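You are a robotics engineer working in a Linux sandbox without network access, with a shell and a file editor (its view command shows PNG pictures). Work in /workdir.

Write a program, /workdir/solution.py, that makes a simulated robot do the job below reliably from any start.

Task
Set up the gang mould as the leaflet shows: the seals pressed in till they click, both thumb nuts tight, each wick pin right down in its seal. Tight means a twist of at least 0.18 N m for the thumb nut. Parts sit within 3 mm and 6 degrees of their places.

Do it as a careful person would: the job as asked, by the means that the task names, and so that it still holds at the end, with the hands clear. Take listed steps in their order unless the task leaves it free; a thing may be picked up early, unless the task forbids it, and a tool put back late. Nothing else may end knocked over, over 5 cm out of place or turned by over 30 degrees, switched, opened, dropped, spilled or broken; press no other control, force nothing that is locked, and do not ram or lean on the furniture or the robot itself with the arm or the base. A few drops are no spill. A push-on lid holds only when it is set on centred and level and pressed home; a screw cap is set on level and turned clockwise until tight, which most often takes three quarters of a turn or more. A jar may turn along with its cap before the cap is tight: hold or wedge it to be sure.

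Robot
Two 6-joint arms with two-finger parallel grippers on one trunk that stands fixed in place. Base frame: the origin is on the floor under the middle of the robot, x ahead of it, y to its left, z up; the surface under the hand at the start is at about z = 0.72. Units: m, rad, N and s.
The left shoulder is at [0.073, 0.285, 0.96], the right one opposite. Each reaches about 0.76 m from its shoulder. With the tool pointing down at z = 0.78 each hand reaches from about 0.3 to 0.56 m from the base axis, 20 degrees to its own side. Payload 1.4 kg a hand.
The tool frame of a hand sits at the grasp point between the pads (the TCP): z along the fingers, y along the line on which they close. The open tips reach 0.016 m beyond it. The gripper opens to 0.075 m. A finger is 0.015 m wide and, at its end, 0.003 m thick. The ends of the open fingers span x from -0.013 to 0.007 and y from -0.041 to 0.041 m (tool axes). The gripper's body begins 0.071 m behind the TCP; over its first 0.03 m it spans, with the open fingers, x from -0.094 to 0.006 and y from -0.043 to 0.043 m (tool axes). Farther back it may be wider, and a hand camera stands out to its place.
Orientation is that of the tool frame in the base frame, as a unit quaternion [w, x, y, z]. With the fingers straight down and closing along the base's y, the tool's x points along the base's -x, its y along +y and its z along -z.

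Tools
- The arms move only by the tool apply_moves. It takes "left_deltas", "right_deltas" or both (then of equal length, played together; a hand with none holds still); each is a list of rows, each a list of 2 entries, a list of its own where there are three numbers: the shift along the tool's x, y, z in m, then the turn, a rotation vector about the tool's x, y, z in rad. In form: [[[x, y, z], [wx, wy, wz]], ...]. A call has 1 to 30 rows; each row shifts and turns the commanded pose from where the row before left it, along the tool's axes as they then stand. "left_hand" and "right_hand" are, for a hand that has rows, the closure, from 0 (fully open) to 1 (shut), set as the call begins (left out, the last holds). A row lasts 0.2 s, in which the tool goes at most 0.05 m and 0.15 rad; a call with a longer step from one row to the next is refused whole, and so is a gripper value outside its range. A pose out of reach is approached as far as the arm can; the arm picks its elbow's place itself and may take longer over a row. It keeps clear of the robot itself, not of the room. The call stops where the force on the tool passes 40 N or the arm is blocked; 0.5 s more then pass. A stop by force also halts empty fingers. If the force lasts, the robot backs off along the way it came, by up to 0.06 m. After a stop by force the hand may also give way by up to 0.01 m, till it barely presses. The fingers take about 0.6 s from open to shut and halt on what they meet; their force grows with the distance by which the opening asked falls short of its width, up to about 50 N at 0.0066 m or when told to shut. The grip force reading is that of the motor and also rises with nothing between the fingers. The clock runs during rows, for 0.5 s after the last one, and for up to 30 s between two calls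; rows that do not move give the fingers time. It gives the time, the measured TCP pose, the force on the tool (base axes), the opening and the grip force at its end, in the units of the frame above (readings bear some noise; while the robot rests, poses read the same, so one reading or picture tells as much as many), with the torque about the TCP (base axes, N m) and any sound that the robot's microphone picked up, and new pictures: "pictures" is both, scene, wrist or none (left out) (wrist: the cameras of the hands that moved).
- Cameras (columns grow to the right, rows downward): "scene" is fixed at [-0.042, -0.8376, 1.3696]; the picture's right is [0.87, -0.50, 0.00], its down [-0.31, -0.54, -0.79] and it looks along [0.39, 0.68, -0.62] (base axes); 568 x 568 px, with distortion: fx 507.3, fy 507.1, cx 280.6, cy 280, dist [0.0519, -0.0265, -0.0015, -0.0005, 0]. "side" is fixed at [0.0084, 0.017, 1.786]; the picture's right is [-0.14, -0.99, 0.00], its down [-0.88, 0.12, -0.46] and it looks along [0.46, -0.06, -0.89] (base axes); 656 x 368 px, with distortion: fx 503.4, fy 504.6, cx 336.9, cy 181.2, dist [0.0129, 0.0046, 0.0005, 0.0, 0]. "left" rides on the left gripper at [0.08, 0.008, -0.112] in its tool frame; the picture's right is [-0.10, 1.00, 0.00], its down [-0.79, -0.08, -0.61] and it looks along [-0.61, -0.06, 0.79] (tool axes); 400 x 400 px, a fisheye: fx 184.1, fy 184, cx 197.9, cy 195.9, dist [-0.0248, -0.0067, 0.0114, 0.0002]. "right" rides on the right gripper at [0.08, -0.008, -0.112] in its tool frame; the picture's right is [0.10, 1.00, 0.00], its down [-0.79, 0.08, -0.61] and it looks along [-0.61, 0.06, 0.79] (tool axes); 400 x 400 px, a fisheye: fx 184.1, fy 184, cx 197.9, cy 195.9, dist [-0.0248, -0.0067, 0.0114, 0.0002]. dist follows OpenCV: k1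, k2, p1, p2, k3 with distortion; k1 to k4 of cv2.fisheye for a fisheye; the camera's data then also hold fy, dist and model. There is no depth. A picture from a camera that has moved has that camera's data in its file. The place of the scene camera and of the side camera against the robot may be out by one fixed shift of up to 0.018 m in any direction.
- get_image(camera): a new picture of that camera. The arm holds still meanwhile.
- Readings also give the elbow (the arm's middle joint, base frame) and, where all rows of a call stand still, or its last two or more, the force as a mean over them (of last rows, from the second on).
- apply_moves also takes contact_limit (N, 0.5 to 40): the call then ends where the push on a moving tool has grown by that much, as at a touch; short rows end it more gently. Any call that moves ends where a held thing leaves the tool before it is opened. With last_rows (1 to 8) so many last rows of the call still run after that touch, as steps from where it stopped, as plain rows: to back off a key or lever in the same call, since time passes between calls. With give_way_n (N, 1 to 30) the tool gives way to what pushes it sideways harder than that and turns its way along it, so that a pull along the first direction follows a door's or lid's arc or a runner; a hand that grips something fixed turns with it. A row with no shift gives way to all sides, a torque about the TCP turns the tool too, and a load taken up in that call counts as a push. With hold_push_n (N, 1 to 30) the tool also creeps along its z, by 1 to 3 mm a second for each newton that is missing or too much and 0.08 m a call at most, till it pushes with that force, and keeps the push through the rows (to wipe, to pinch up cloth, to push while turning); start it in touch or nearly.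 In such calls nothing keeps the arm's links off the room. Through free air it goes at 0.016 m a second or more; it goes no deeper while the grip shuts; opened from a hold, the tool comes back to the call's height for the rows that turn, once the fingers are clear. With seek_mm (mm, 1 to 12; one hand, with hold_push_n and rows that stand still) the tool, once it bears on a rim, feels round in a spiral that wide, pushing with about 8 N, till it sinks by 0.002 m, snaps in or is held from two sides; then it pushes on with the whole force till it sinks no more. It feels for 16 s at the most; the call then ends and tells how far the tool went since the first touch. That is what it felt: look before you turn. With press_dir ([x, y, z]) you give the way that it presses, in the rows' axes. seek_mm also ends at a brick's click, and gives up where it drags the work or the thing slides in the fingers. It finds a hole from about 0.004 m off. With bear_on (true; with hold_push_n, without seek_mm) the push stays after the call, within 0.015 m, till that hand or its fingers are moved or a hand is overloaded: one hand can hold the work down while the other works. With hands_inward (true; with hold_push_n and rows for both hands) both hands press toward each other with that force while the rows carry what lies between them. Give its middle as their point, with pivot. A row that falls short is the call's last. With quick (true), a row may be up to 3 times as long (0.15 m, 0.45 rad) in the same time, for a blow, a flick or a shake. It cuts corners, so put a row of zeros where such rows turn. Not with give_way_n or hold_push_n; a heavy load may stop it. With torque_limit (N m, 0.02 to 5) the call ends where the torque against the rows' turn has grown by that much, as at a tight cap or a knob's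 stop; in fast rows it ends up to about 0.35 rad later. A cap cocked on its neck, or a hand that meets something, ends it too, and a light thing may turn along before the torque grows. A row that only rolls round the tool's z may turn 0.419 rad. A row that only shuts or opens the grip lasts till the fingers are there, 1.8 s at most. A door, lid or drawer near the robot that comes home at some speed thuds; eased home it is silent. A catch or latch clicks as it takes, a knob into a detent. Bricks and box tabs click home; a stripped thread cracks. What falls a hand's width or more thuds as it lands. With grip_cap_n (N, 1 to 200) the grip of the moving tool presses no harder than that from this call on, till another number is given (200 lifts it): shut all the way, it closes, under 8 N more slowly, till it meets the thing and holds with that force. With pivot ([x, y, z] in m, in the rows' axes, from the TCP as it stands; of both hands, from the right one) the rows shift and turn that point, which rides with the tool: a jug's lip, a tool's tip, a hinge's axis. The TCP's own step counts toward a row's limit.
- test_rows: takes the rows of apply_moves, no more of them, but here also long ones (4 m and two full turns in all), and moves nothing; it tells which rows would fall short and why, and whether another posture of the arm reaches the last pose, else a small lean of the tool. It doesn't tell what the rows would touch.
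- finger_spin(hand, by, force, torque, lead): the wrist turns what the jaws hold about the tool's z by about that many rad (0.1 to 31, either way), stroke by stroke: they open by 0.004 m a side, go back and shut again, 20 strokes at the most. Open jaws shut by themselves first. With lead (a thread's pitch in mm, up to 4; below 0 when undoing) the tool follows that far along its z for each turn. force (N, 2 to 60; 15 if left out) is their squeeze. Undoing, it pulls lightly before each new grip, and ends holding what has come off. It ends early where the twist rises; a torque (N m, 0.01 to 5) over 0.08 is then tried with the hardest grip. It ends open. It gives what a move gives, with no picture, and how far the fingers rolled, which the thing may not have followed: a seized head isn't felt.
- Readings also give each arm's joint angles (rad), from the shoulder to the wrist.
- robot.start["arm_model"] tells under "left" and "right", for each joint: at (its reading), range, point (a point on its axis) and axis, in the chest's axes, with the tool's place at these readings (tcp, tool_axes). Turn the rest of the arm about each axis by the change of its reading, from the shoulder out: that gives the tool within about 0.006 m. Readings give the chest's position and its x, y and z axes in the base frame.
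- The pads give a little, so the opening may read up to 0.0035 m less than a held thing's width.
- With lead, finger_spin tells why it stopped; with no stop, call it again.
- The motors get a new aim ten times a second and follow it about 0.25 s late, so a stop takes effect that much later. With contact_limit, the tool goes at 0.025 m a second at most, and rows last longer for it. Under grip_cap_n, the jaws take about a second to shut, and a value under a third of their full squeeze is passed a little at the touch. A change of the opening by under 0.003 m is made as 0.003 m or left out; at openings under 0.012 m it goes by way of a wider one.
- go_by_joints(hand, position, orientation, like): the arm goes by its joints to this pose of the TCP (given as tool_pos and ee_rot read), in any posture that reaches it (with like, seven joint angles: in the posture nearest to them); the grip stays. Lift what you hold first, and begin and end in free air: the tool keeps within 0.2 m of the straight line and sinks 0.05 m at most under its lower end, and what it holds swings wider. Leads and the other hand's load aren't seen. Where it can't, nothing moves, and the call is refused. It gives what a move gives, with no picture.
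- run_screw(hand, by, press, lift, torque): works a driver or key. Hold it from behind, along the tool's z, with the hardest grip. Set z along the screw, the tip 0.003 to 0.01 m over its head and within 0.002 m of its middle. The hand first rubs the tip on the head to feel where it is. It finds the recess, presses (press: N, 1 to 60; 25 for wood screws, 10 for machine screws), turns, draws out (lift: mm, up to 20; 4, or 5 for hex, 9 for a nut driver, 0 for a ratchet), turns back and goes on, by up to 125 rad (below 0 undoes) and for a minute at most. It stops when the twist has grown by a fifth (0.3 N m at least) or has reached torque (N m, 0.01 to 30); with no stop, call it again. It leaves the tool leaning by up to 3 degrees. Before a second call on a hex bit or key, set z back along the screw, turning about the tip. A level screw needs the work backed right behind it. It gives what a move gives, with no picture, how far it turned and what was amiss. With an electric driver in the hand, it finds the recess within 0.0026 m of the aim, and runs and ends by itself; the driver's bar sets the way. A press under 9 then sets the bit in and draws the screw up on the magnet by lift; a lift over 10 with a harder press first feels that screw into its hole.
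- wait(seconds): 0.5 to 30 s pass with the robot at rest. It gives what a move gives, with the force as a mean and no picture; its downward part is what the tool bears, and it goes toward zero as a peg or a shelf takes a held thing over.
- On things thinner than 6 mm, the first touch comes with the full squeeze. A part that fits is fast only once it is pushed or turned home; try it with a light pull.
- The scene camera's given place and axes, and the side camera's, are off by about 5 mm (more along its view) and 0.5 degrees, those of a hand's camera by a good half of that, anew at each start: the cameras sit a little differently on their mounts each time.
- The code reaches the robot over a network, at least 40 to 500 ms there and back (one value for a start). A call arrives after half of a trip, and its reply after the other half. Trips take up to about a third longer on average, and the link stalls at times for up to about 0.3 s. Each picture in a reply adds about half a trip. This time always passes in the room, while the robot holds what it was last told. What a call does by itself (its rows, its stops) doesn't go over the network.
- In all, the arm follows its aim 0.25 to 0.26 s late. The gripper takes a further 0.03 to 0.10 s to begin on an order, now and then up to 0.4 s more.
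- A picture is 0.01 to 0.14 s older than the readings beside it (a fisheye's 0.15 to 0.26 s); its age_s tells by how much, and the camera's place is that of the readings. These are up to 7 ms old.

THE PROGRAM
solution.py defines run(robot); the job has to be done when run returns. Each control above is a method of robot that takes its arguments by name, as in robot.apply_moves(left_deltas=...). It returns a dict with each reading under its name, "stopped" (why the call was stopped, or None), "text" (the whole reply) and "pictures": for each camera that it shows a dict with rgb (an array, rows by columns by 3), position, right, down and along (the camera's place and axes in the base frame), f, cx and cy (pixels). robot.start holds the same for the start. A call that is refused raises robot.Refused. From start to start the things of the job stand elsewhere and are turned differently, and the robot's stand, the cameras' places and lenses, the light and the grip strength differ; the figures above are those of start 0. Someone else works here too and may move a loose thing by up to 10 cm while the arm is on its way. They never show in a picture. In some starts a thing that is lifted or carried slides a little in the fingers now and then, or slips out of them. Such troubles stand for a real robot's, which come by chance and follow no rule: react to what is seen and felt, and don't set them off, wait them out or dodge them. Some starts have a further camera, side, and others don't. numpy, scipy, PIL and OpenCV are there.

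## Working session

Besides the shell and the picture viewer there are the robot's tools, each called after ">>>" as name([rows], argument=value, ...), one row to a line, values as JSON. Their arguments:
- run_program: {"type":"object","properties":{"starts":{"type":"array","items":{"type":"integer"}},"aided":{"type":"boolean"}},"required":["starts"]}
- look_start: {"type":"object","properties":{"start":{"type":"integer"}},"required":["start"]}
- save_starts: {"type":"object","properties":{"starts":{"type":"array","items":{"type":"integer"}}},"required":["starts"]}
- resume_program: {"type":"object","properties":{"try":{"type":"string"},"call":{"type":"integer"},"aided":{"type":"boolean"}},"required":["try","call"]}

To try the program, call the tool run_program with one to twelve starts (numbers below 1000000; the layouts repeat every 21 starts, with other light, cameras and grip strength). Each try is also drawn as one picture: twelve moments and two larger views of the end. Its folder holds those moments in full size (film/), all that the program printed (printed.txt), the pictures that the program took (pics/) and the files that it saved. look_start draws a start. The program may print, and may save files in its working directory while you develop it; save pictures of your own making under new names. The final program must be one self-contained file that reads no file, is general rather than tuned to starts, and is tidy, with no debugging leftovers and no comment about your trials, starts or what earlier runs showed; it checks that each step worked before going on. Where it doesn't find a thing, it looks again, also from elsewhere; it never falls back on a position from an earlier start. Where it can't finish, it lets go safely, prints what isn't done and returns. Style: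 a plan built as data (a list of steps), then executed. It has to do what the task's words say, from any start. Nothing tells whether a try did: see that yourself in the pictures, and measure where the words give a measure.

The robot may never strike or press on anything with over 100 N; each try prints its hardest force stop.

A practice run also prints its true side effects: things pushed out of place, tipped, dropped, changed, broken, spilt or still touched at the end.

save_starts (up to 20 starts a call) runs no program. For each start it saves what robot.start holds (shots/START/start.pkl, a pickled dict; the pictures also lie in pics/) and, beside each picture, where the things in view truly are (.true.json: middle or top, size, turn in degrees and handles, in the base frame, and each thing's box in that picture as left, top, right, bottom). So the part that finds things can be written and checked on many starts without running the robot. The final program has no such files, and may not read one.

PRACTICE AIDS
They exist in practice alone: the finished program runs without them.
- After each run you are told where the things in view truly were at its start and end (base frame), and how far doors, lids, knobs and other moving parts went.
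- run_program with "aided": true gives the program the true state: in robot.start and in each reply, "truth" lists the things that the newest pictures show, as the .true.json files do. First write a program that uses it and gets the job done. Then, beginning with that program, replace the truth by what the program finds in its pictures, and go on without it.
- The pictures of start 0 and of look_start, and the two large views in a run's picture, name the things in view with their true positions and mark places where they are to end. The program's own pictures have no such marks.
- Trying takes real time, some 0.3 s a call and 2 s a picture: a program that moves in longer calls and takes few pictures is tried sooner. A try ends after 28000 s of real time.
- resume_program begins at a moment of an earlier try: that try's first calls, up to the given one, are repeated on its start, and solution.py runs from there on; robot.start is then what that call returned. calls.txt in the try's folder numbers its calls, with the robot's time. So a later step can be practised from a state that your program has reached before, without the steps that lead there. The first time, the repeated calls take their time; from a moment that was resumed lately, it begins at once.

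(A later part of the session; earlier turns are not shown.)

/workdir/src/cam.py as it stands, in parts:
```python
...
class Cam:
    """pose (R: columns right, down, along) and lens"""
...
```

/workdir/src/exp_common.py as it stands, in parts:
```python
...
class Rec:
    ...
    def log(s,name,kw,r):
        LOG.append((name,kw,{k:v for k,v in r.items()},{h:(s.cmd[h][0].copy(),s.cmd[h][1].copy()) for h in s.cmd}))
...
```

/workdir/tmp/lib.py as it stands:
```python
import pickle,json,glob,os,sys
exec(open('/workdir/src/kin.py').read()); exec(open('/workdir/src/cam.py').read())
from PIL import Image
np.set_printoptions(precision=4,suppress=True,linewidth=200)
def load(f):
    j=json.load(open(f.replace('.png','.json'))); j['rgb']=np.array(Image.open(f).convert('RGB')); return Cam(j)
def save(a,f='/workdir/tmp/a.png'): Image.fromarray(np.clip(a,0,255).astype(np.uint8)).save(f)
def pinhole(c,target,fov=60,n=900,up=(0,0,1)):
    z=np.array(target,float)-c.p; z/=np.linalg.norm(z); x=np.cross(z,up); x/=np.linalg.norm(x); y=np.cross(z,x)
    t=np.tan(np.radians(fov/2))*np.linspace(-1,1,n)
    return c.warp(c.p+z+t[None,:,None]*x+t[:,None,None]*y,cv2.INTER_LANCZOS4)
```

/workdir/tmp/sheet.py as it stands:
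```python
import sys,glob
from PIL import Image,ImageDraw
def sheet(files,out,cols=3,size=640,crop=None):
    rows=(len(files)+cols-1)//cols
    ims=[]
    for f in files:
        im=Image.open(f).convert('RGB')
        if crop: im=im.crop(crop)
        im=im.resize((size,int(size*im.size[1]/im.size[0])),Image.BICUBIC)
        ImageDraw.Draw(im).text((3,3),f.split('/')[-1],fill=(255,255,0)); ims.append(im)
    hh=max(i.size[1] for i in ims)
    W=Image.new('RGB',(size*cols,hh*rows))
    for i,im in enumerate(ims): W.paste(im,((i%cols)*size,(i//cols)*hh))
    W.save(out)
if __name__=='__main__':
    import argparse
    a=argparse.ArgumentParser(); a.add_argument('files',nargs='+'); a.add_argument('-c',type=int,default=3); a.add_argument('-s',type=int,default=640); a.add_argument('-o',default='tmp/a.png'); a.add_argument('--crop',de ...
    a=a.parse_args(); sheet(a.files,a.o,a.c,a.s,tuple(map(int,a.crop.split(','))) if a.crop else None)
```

>>> run_program(starts=[26,9,7], aided=true)

```text
start 26: the program ran to its end; ended at 146 s after 58 calls; force stops 0; side effects: none; picture: runs/004_start26/film.png
truly, at the start (base frame, m): mould tube middle [0.313, 0.32, 0.772], turned -6.0 degrees; centring cap middle [0.209, 0.007, 0.729], turned -64.0 degrees; wick pin middle [0.509, -0.216, 0.797], turned -90.0 degrees; mould tube middle [0.62, 0.327, 0.772], turned 43.0 degrees; centring cap middle [0.392, -0.415, 0.729], turned -99.0 degrees; wick pin middle [0.509, -0.262, 0.797], turned -90.0 degrees; mould tube middle [0.541, 0.254, 0.772], turned 22.0 degrees; centring cap middle [0.586, -0.296, 0.729], turned -82.0 degrees; wick pin middle [0.51, -0.307, 0.797], turned -90.0 degrees; mould tube middle [0.49, 0.366, 0.772], turned 179.0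 degrees; centring cap middle [0.251, -0.407, 0.729], turned 135.0 degrees; wick pin middle [0.511, -0.354, 0.797], turned -90.0 degrees; clamp plate middle [0.29, 0.015, 0.736], turned -90.0 degrees; tip seal middle [0.274, 0.225, 0.729], turned -71.0 degrees; tip seal middle [0.282, 0.388, 0.729], turned -28.0 degrees; tip seal middle [0.47, 0.222, 0.729], turned 122.0 degrees
truly, at the end (base frame, m): mould tube middle [0.313, 0.32, 0.772], turned -6.0 degrees; centring cap middle [0.209, 0.007, 0.729], turned -64.0 degrees; wick pin middle [0.509, -0.216, 0.797], turned -90.0 degrees; mould tube middle [0.62, 0.327, 0.772], turned 43.0 degrees; centring cap middle [0.392, -0.415, 0.729], turned -99.0 degrees; wick pin middle [0.509, -0.262, 0.797], turned -90.0 degrees; mould tube middle [0.541, 0.254, 0.772], turned 22.0 degrees; centring cap middle [0.586, -0.296, 0.729], turned -82.0 degrees; wick pin middle [0.51, -0.307, 0.797], turned -90.0 degrees; mould tube middle [0.49, 0.366, 0.772], turned 179.0 degrees; centring cap middle [0.251, -0.407, 0.729], turned 135.0 degrees; wick pin middle [0.511, -0.354, 0.797], turned -90.0 degrees; clamp plate middle [0.29, 0.015, 0.736], turned -90.0 degrees; tip seal middle [0.274, 0.225, 0.729], turned -71.0 degrees; tip seal middle [0.282, 0.388, 0.729], turned -28.0 degrees; tip seal middle [0.47, 0.222, 0.729], turned 122.0 degrees
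left cmd [0.28 0.33 0.97] err [ 0.1  1.2 -0.3] [0.3 0.6 0. ] F [2.0, 0.7, 0.1] w 0.075 None t 2.4
right cmd [ 0.28 -0.33  0.97] err [ 0.6 -0.2  0.2] [-0.1  0.2  0.5] F [1.5, -0.9, 1.2] w 0.075 None t 4.5
left cmd [0.425 0.015 0.89 ] err [-0.4  0.6  1.1] [-0.1  0.1 -0. ] F [-0.6, 1.5, -0.4] w 0.0298 None t 50.8
left cmd [0.425 0.015 0.8  ] err [ 0.4 -1.   2.5] [-0.1 -0.   0.1] F [0.8, -1.1, 0.8] w 0.0298 None t 52.5
left cmd [0.425 0.015 0.77 ] err [ 0.9 -1.2  2.9] [-0.1 -0.   0.1] F [0.0, -0.4, 0.9] w 0.0298 None t 54.1
left cmd [0.425 0.015 0.77 ] err [-0.1  0.5  1.4] [-0.4  0.   0.1] F [-1.4, 1.1, 0.1] w 0.0298 None t 55.9
left cmd [0.425 0.015 0.89 ] err [-1.   0.4 -3.9] [-0.   0.8  0.1] F [1.0, -0.4, -0.2] w 0.0298 None t 57.9
left cmd [0.325 0.015 0.93 ] err [ 1.3  0.9 -0.2] [0.3 0.2 0.4] F [0.6, -0.2, -0.1] w 0.0746 None t 59.7
left cmd [0.28 0.33 0.97] err [-1.1 -0.3 -1.3] [0.3 0.3 0.3] F [-0.3, 0.9, -0.9] w 0.0746 None t 63.0
right cmd [0.425 0.015 0.89 ] err [-1.1  0.4  2.6] [ 0.4 -0.  -0.1] F [-0.3, -0.1, 0.1] w 0.0299 None t 116.2
right cmd [0.425 0.015 0.8  ] err [0.2 1.8 4.2] [ 0.5 -0.3 -0.1] F [0.4, 1.1, -0.1] w 0.0299 None t 117.8
right cmd [0.425 0.015 0.77 ] err [-0.2  1.7  3.9] [ 0.4 -0.3  0. ] F [-0.2, -0.5, 1.2] w 0.0299 None t 119.3
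right cmd [0.425 0.015 0.77 ] err [-1.1  0.1  2.4] [ 0.4 -0.1  0.2] F [-2.5, -3.4, 0.5] w 0.0299 None t 121.2
right cmd [0.425 0.015 0.89 ] err [-1.5 -1.1 -4.2] [-0.2  0.4  0.2] F [-0.2, 0.4, -0.2] w 0.0299 None t 123.1
right cmd [0.325 0.015 0.93 ] err [ 1.1  0.  -1.4] [-0.1 -0.1  0.3] F [3.7, 2.9, 1.3] w 0.075 None t 125.0
right cmd [ 0.28 -0.33  0.97] err [-0.7  0.1 -0.1] [-0.2 -0.1  0.2] F [-0.9, 0.1, -0.9] w 0.075 None t 128.5
left cmd [0.3  0.17 0.99] err [-0.3 -0.7  0.5] [0.2 0.2 0.4] F [-0.6, 0.7, -0.9] w 0.0746 None t 132.3
right cmd [ 0.3  -0.05  0.9 ] err [-2.9 -1.7  1.2] [0.3 0.6 0.3] F [-1.9, -1.4, 0.1] w 0.075 None t 135.3
right cmd [ 0.3  -0.05  0.9 ] err [-0.7 -2.5  1.4] [ 0.3 -0.  -0.2] F [-2.2, -1.9, -2.0] w 0.075 None t 137.9
right cmd [ 0.3  -0.05  0.9 ] err [-0.7 -1.2 -1.1] [ 0.   0.2 -0.2] F [0.9, 1.4, 0.0] w 0.075 None t 140.5
right cmd [ 0.3  -0.05  0.9 ] err [-2.1 -0.5 -0.6] [-0.2  0.2  0.5] F [-1.0, -0.4, -0.1] w 0.075 None t 145.8

start 9: the program ran to its end; ended at 167 s after 58 calls; force stops 0; side effects: none; picture: runs/004_start9/film.png
truly, at the start (base frame, m): mould tube middle [0.404, 0.394, 0.772], turned 115.0 degrees; centring cap middle [0.636, -0.354, 0.729], turned 35.0 degrees; wick pin middle [0.559, -0.266, 0.797], turned -90.0 degrees; mould tube middle [0.335, 0.217, 0.772], turned -16.0 degrees; centring cap middle [0.486, -0.396, 0.729], turned -82.0 degrees; wick pin middle [0.559, -0.312, 0.797], turned -90.0 degrees; mould tube middle [0.5, 0.3, 0.772], turned -168.0 degrees; centring cap middle [0.263, -0.065, 0.729], turned -88.0 degrees; wick pin middle [0.56, -0.357, 0.797], turned -90.0 degrees; mould tube middle [0.689, 0.257, 0.772], turned 151.0 degrees; centring cap middle [0.402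, -0.477, 0.729], turned 43.0 degrees; wick pin middle [0.561, -0.404, 0.797], turned -90.0 degrees; clamp plate middle [0.34, -0.035, 0.736], turned -90.0 degrees; tip seal middle [0.266, 0.09, 0.729], turned -69.0 degrees; tip seal middle [0.306, 0.341, 0.729], turned 119.0 degrees; tip seal middle [0.468, 0.211, 0.729], turned -86.0 degrees
truly, at the end (base frame, m): mould tube middle [0.404, 0.394, 0.772], turned 115.0 degrees; centring cap middle [0.636, -0.354, 0.729], turned 35.0 degrees; wick pin middle [0.559, -0.266, 0.797], turned -90.0 degrees; mould tube middle [0.335, 0.217, 0.772], turned -16.0 degrees; centring cap middle [0.486, -0.396, 0.729], turned -82.0 degrees; wick pin middle [0.559, -0.312, 0.797], turned -90.0 degrees; mould tube middle [0.5, 0.3, 0.772], turned -168.0 degrees; centring cap middle [0.263, -0.065, 0.729], turned -88.0 degrees; wick pin middle [0.56, -0.357, 0.797], turned -90.0 degrees; mould tube middle [0.689, 0.257, 0.772], turned 151.0 degrees; centring cap middle [0.402, -0.477, 0.729], turned 43.0 degrees; wick pin middle [0.561, -0.404, 0.797], turned -90.0 degrees; clamp plate middle [0.34, -0.035, 0.736], turned -90.0 degrees; tip seal middle [0.266, 0.09, 0.729], turned -69.0 degrees; tip seal middle [0.306, 0.341, 0.729], turned 119.0 degrees; tip seal middle [0.468, 0.211, 0.729], turned -86.0 degrees
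left cmd [0.28 0.33 0.97] err [-0.7 -2.3 -1.5] [ 0.3 -0.2  0.2] F [2.0, -0.1, 0.3] w 0.075 None t 2.5
right cmd [ 0.28 -0.33  0.97] err [-2.2  0.8  0.9] [0.2 0.  0.3] F [1.5, -0.4, 0.4] w 0.075 None t 4.7
left cmd [ 0.475 -0.035  0.89 ] err [-1.4  0.8  2.1] [-0.1  0.4 -0.4] F [-2.5, 1.2, -0.5] w 0.0304 None t 61.5
left cmd [ 0.475 -0.035  0.8  ] err [ 1.4 -2.   3.9] [-0.4  0.  -0.4] F [0.0, -0.4, 0.9] w 0.0304 None t 63.5
left cmd [ 0.475 -0.035  0.77 ] err [1.4 0.6 2.9] [-0.4 -0.  -0.2] F [-4.9, 3.2, 2.1] w 0.0304 None t 65.3
left cmd [ 0.475 -0.035  0.77 ] err [1.6 0.9 1.3] [-0.2  0.  -0. ] F [-1.8, 2.0, 0.2] w 0.0304 None t 67.5
left cmd [ 0.475 -0.035  0.89 ] err [-0.1  1.1 -6. ] [0.2 0.8 0. ] F [-1.5, 0.8, -1.3] w 0.0304 None t 69.7
left cmd [ 0.375 -0.035  0.93 ] err [ 1.   0.3 -1.1] [ 0.   0.1 -0.3] F [3.0, -1.9, 0.4] w 0.0747 None t 71.8
left cmd [0.28 0.33 0.97] err [ 1.6  0.6 -1.6] [ 0.1 -0.3  0.2] F [1.9, 0.2, 1.1] w 0.0747 None t 75.7
right cmd [ 0.475 -0.035  0.89 ] err [-1.9  1.1  1.7] [-0.   0.   0.1] F [-1.1, -1.2, -0.5] w 0.0304 None t 132.6
right cmd [ 0.475 -0.035  0.8  ] err [-0.9  1.2  3.5] [-0.  -0.2 -0.1] F [0.5, -0.4, -0.1] w 0.0304 None t 134.6
right cmd [ 0.475 -0.035  0.77 ] err [-0.8  0.8  1.9] [-0.2 -0.1 -0.2] F [-3.3, -1.5, 0.5] w 0.0304 None t 136.4
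right cmd [ 0.475 -0.035  0.77 ] err [ 0.2 -0.4  2.6] [ 0.1 -0.4 -0.1] F [-1.0, -1.6, 0.5] w 0.0304 None t 138.5
right cmd [ 0.475 -0.035  0.89 ] err [-0.2 -0.2 -4.4] [-0.3  0.4 -0.1] F [0.4, 0.2, -1.1] w 0.0304 None t 140.7
right cmd [ 0.375 -0.035  0.93 ] err [ 2.   1.  -1.9] [-0.1 -0.2 -0.2] F [1.9, 0.7, 0.1] w 0.075 None t 142.9
right cmd [ 0.28 -0.33  0.97] err [ 1.5 -0.3  1.1] [-0.5 -0.2 -0.5] F [0.5, 0.9, -1.4] w 0.075 None t 146.3
left cmd [0.3  0.17 0.99] err [-0.6  2.4 -1.8] [0.2 0.2 0.4] F [-0.5, 1.0, -1.5] w 0.0747 None t 150.3
right cmd [ 0.3  -0.05  0.9 ] err [-1.1  0.5  0.9] [ 0.2  0.5 -0.2] F [0.0, -1.0, 0.1] w 0.075 None t 153.5
right cmd [ 0.3  -0.05  0.9 ] err [-0.8 -0.7  0.7] [ 0.1 -0.2 -0.3] F [-0.5, -1.4, -0.1] w 0.075 None t 156.6
right cmd [ 0.3  -0.05  0.9 ] err [ 0.7  0.5 -1.7] [-0.2  0.2 -0.5] F [0.9, 0.5, -0.2] w 0.075 None t 159.8
right cmd [ 0.3  -0.05  0.9 ] err [-1.2  2.  -1.1] [-0.4  0.2  0.3] F [1.7, 1.0, 0.5] w 0.075 None t 165.6

start 7: the program ran to its end; ended at 127 s after 53 calls; force stops 0; side effects: none; picture: runs/004_start7/film.png
truly, at the start (base frame, m): mould tube middle [0.338, 0.165, 0.772], turned -9.0 degrees; centring cap middle [0.693, -0.425, 0.729], turned -2.0 degrees; wick pin middle [0.559, -0.366, 0.797], turned -90.0 degrees; mould tube middle [0.515, 0.102, 0.772], turned 178.0 degrees; centring cap middle [0.29, -0.46, 0.729], turned -66.0 degrees; wick pin middle [0.559, -0.412, 0.797], turned -90.0 degrees; mould tube middle [0.512, 0.204, 0.772], turned 42.0 degrees; centring cap middle [0.403, -0.399, 0.729], turned 177.0 degrees; wick pin middle [0.56, -0.457, 0.797], turned -90.0 degrees; mould tube middle [0.734, 0.166, 0.772], turned 91.0 degrees; centring cap middle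 [0.441, -0.541, 0.729], turned 176.0 degrees; wick pin middle [0.561, -0.504, 0.797], turned -90.0 degrees; clamp plate middle [0.34, -0.135, 0.736], turned -90.0 degrees; tip seal middle [0.295, 0.098, 0.729], turned -22.0 degrees; tip seal middle [0.399, 0.318, 0.729], turned -179.0 degrees; tip seal middle [0.416, 0.116, 0.729], turned -78.0 degrees
truly, at the end (base frame, m): mould tube middle [0.338, 0.165, 0.772], turned -9.0 degrees; centring cap middle [0.693, -0.425, 0.729], turned -2.0 degrees; wick pin middle [0.559, -0.366, 0.797], turned -90.0 degrees; mould tube middle [0.515, 0.102, 0.772], turned 178.0 degrees; centring cap middle [0.29, -0.46, 0.729], turned -66.0 degrees; wick pin middle [0.559, -0.412, 0.797], turned -90.0 degrees; mould tube middle [0.512, 0.204, 0.772], turned 42.0 degrees; centring cap middle [0.403, -0.399, 0.729], turned 177.0 degrees; wick pin middle [0.56, -0.457, 0.797], turned -90.0 degrees; mould tube middle [0.734, 0.166, 0.772], turned 91.0 degrees; centring cap middle [0.441, -0.541, 0.729], turned 176.0 degrees; wick pin middle [0.561, -0.504, 0.797], turned -90.0 degrees; clamp plate middle [0.34, -0.135, 0.736], turned -90.0 degrees; tip seal middle [0.295, 0.098, 0.729], turned -22.0 degrees; tip seal middle [0.416, 0.116, 0.729], turned -78.0 degrees; tip seal middle [0.31, 0.233, 0.729], turned 93.0 degrees
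left cmd [0.28 0.33 0.97] err [-1.9  0.9 -0.6] [ 0.5 -0.1  0. ] F [-2.1, -1.4, -0.4] w 0.075 None t 3.3
right cmd [ 0.28 -0.33  0.97] err [0.6 1.4 0.1] [0.2 0.1 0.2] F [0.8, 0.3, -0.1] w 0.075 None t 4.7
left cmd [ 0.375 -0.135  0.93 ] err [-17.2  59.5 -17. ] [  1.9   4.9 -36. ] F [0.4, 0.4, 1.3] w 0.075 None t 49.7
left cmd [0.28 0.33 0.97] err [ 186.1 -165.   -29.2] [  0.7  -0.3 -36. ] F [-4.3, 0.9, -0.7] w 0.075 None t 52.4
right cmd [ 0.475 -0.135  0.89 ] err [-1.4  1.7  0.2] [0.1 0.3 0.3] F [-1.6, -1.2, -0.7] w 0.0299 None t 101.8
right cmd [ 0.475 -0.135  0.8  ] err [1.2 1.9 3.5] [ 0.3 -0.2  0.3] F [-0.2, 0.2, 1.6] w 0.0299 None t 103.6
right cmd [ 0.475 -0.135  0.77 ] err [0.5 2.5 2.1] [0.1 0.  0.2] F [0.5, -0.4, 0.2] w 0.0299 None t 105.2
right cmd [ 0.475 -0.135  0.77 ] err [-0.6  0.9  0.7] [0.4 0.2 0.4] F [-1.3, -1.0, 1.3] w 0.0299 None t 106.9
right cmd [ 0.475 -0.135  0.89 ] err [-2.6 -1.1 -5.2] [0.  0.9 0.4] F [0.5, 0.0, -0.4] w 0.0299 None t 108.9
right cmd [ 0.375 -0.135  0.93 ] err [ 1.4 -0.3 -2.3] [-0.1  0.2  0.1] F [2.1, 0.2, -0.1] w 0.075 None t 110.8
right cmd [ 0.28 -0.33  0.97] err [ 0.1 -0.4 -0.2] [-0.2  0.3 -0.1] F [0.7, 0.2, 0.5] w 0.075 None t 113.5
left cmd [0.3  0.17 0.99] err [  90.3 -144.3  -32.8] [  1.2  -0.2 -35.5] F [3.9, -2.3, 2.1] w 0.075 None t 117.5
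right cmd [ 0.3  -0.05  0.9 ] err [ -3.4 -57.1  14. ] [0.3 0.2 0. ] F [-0.4, -1.5, 0.8] w 0.075 None t 119.9
right cmd [ 0.3  -0.05  0.9 ] err [ -3.5 -57.3  14.2] [  0.2   0.4 -45. ] F [-1.7, -1.7, -0.2] w 0.075 None t 121.0
right cmd [ 0.3  -0.05  0.9 ] err [ -3.5 -57.3  14.2] [  0.1   0.4 -90. ] F [-1.1, -1.3, 0.1] w 0.075 None t 122.2
right cmd [ 0.3  -0.05  0.9 ] err [ -2.2 -57.2  13.4] [ -0.1   0.2 -41.1] F [0.3, -0.5, 0.1] w 0.075 None t 126.0
```

```bash
cd /workdir; python3 -c "
exec(open('tmp/lib.py').read())
L=pickle.load(open('runs/004_start7/log.pkl','rb'))
std=set(L[1][2].keys())
for i,(n,kw,r,cmd) in enumerate(L):
    ex={k:v for k,v in r.items() if k not in std and k not in('arm_model','taken')}
    if ex: print(i,n,ex,r.get('left_joint angles'))
"; cd runs/004_start9/pics; ls | grep png | tail -6;  python3 /workdir/tmp/sheet.py $(ls *left.png | tail -4) -c 2 -s 700 -o /workdir/tmp/a.png
```

```text
2 apply_moves {"right joints allow a turn about the tool's z of": [2.269, -2.094]} [-0.113, -0.033, 0.0, 1.899, 1.272, 1.58, -0.112]
19 apply_moves {'left hand out of reach, approached as far as the arm can': 'row 3 (row 3: joint 4 at its end (1 is at the shoulder); short by 0.006 m and 0.052 rad)'} [0.888, 1.119, 0.0, 0.363, 1.553, 1.602, 0.257]
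20 apply_moves {'left hand out of reach, approached as far as the arm can': 'row 10 (row 10: joint 4 at its end (1 is at the shoulder); short by 0.03 m and 0.017 rad)'} [0.354, 0.869, 0.0, 0.738, 1.529, 1.585, -0.274]
21 apply_moves {"right joints allow a turn about the tool's z of": [3.665, -0.524]} [0.354, 0.869, 0.0, 0.738, 1.527, 1.585, -0.274]
22 apply_moves {"right joints allow a turn about the tool's z of": [2.967, -1.047]} [0.354, 0.869, 0.0, 0.738, 1.527, 1.585, -0.274]
23 apply_moves {"right joints allow a turn about the tool's z of": [1.571, -2.618]} [0.354, 0.869, 0.0, 0.738, 1.527, 1.585, -0.274]
24 apply_moves {"right joints allow a turn about the tool's z of": [2.269, -1.92]} [0.354, 0.871, 0.0, 0.737, 1.529, 1.585, -0.274]
25 apply_moves {"right joints allow a turn about the tool's z of": [2.967, -1.222]} [0.354, 0.871, 0.0, 0.737, 1.529, 1.585, -0.274]
26 apply_moves {"right joints allow a turn about the tool's z of": [1.047, -0.698]} [0.354, 0.871, 0.0, 0.737, 1.529, 1.585, -0.274]
27 apply_moves {"right joints allow a turn about the tool's z of": [4.014, -0.175]} [0.354, 0.871, 0.0, 0.737, 1.529, 1.585, -0.274]
28 apply_moves {"right joints allow a turn about the tool's z of": [1.047, -3.142]} [0.354, 0.871, 0.0, 0.737, 1.529, 1.585, -0.274]
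29 apply_moves {"right joints allow a turn about the tool's z of": [0.349, -3.84]} [0.354, 0.871, 0.0, 0.737, 1.529, 1.585, -0.274]
30 apply_moves {"right joints allow a turn about the tool's z of": [1.92, -2.269]} [0.354, 0.871, 0.0, 0.737, 1.529, 1.585, -0.274]
31 apply_moves {"right joints allow a turn about the tool's z of": [3.316, -0.873]} [0.354, 0.871, 0.0, 0.737, 1.529, 1.585, -0.274]
32 apply_moves {"right joints allow a turn about the tool's z of": [1.396, -2.793]} [0.354, 0.871, 0.0, 0.735, 1.529, 1.585, -0.274]
33 apply_moves {"right joints allow a turn about the tool's z of": [2.618, -1.571]} [0.354, 0.871, 0.0, 0.735, 1.529, 1.585, -0.274]
34 apply_moves {"right joints allow a turn about the tool's z of": [3.491, -0.873]} [0.354, 0.871, 0.0, 0.735, 1.529, 1.585, -0.274]
35 apply_moves {"right joints allow a turn about the tool's z of": [2.967, -1.222]} [0.354, 0.871, 0.0, 0.735, 1.529, 1.585, -0.274]
36 apply_moves {"right joints allow a turn about the tool's z of": [2.443, -1.745]} [0.354, 0.871, 0.0, 0.735, 1.529, 1.585, -0.274]
37 apply_moves {"right joints allow a turn about the tool's z of": [1.92, -2.269]} [0.354, 0.871, 0.0, 0.735, 1.529, 1.585, -0.274]
38 apply_moves {"right joints allow a turn about the tool's z of": [1.92, -2.269]} [0.354, 0.871, 0.0, 0.735, 1.529, 1.585, -0.274]
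39 apply_moves {"right joints allow a turn about the tool's z of": [1.92, -2.269]} [0.354, 0.871, 0.0, 0.735, 1.529, 1.585, -0.274]
40 apply_moves {"right joints allow a turn about the tool's z of": [1.745, -2.443]} [0.354, 0.871, 0.0, 0.735, 1.529, 1.585, -0.274]
41 apply_moves {"right joints allow a turn about the tool's z of": [1.745, -2.443]} [0.354, 0.871, 0.0, 0.735, 1.529, 1.585, -0.274]
42 apply_moves {"right joints allow a turn about the tool's z of": [1.571, -2.618]} [0.354, 0.871, 0.0, 0.735, 1.529, 1.585, -0.274]
43 apply_moves {"right joints allow a turn about the tool's z of": [2.269, -2.094]} [0.354, 0.873, 0.0, 0.735, 1.529, 1.585, -0.274]
45 apply_moves {'right hand out of reach, approached as far as the arm can': 'row 9 (row 9: the arm would meet the other arm; short by 0.029 m and 0.0 rad)', "right joints allow a turn about the tool's z of": [1.396, 0.0]} [0.665, 0.642, 0.0, 1.045, 1.442, 1.243, -1.525]
47 apply_moves {'right hand out of reach, approached as far as the arm can': 'row 1 (row 1: the arm would meet the other arm; short by 0.001 m and 0.105 rad)', "right joints allow a turn about the tool's z of": [1.396, 0.0]} [0.665, 0.642, 0.0, 1.045, 1.442, 1.243, -1.525]
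49 apply_moves {'right hand out of reach, approached as far as the arm can': 'row 1 (row 1: the arm would meet the other arm; short by 0.0 m and 0.105 rad)', "right joints allow a turn about the tool's z of": [1.396, 0.0]} [0.665, 0.642, 0.0, 1.045, 1.442, 1.243, -1.525]
51 apply_moves {'right hand out of reach, approached as far as the arm can': 'row 14 (row 14: joint 6 at its end (1 is at the shoulder); short by 0.001 m and 0.122 rad)', "right joints allow a turn about the tool's z of": [0.0, -1.396]} [0.665, 0.642, 0.0, 1.045, 1.442, 1.243, -1.525]
065_right.png
072_left.png
074_left.png
077_left.png
079_left.png
080_scene.png
```

View /workdir/tmp/a.png

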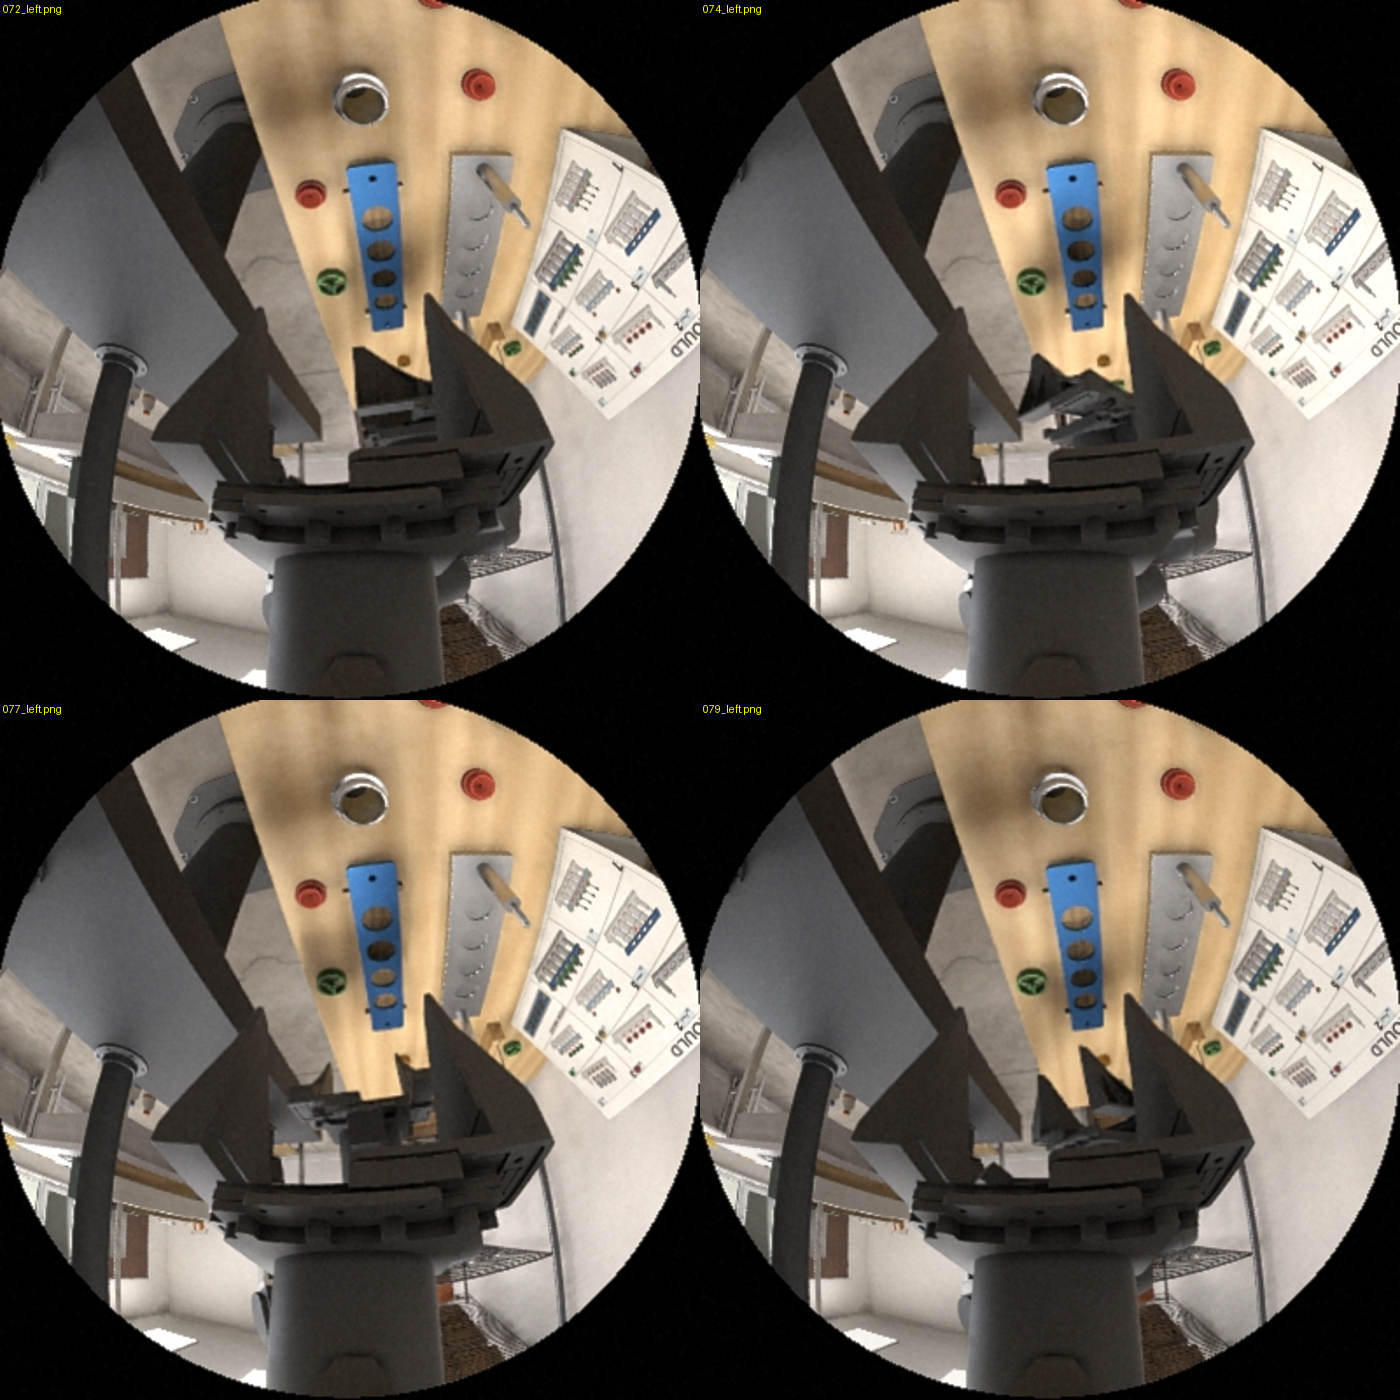

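```bash
cd /workdir; cat >> tmp/lib.py <<'E'
def pics_of(run):
    out=[]
    L=pickle.load(open(run+'/log.pkl','rb')); last={}
    for n,kw,r,cmd in L:
        last={**last,**{k:v for k,v in r.items() if k!='pictures'}}
        for cn,p in r.get('pictures',{}).items():
            c=Cam(p); c.name=cn; c.read=dict(last); c.cmd=cmd; out.append(c)
    return out
def truth_of(run):
    L=pickle.load(open(run+'/log.pkl','rb')); T=L[0][2]['truth']
    return T['things'] if isinstance(T,dict) else T
def up(a,k): return cv2.resize(a,None,fx=k,fy=k,interpolation=cv2.INTER_CUBIC)
def tile(ims,cols):
    h=max(i.shape[0] for i in ims); w=max(i.shape[1] for i in ims); rows=(len(ims)+cols-1)//cols
    W=np.zeros((rows*h,cols*w,3),np.uint8)
    for k,i in enumerate(ims): W[k//cols*h:k//cols*h+i.shape[0],k%cols*w:k%cols*w+i.shape[1]]=i
    return W
E
python3 -c "
exec(open('tmp/lib.py').read())
C=[c for c in pics_of('runs/004_start9') if c.fish]
low=[c for c in C if c.read[c.name+'_tool_pos'][2]<.78]
save(tile([up(c.rgb[:300,::1][::-1,::-1],2.4) for c in low],2))
"
```

```text
(no output)
```

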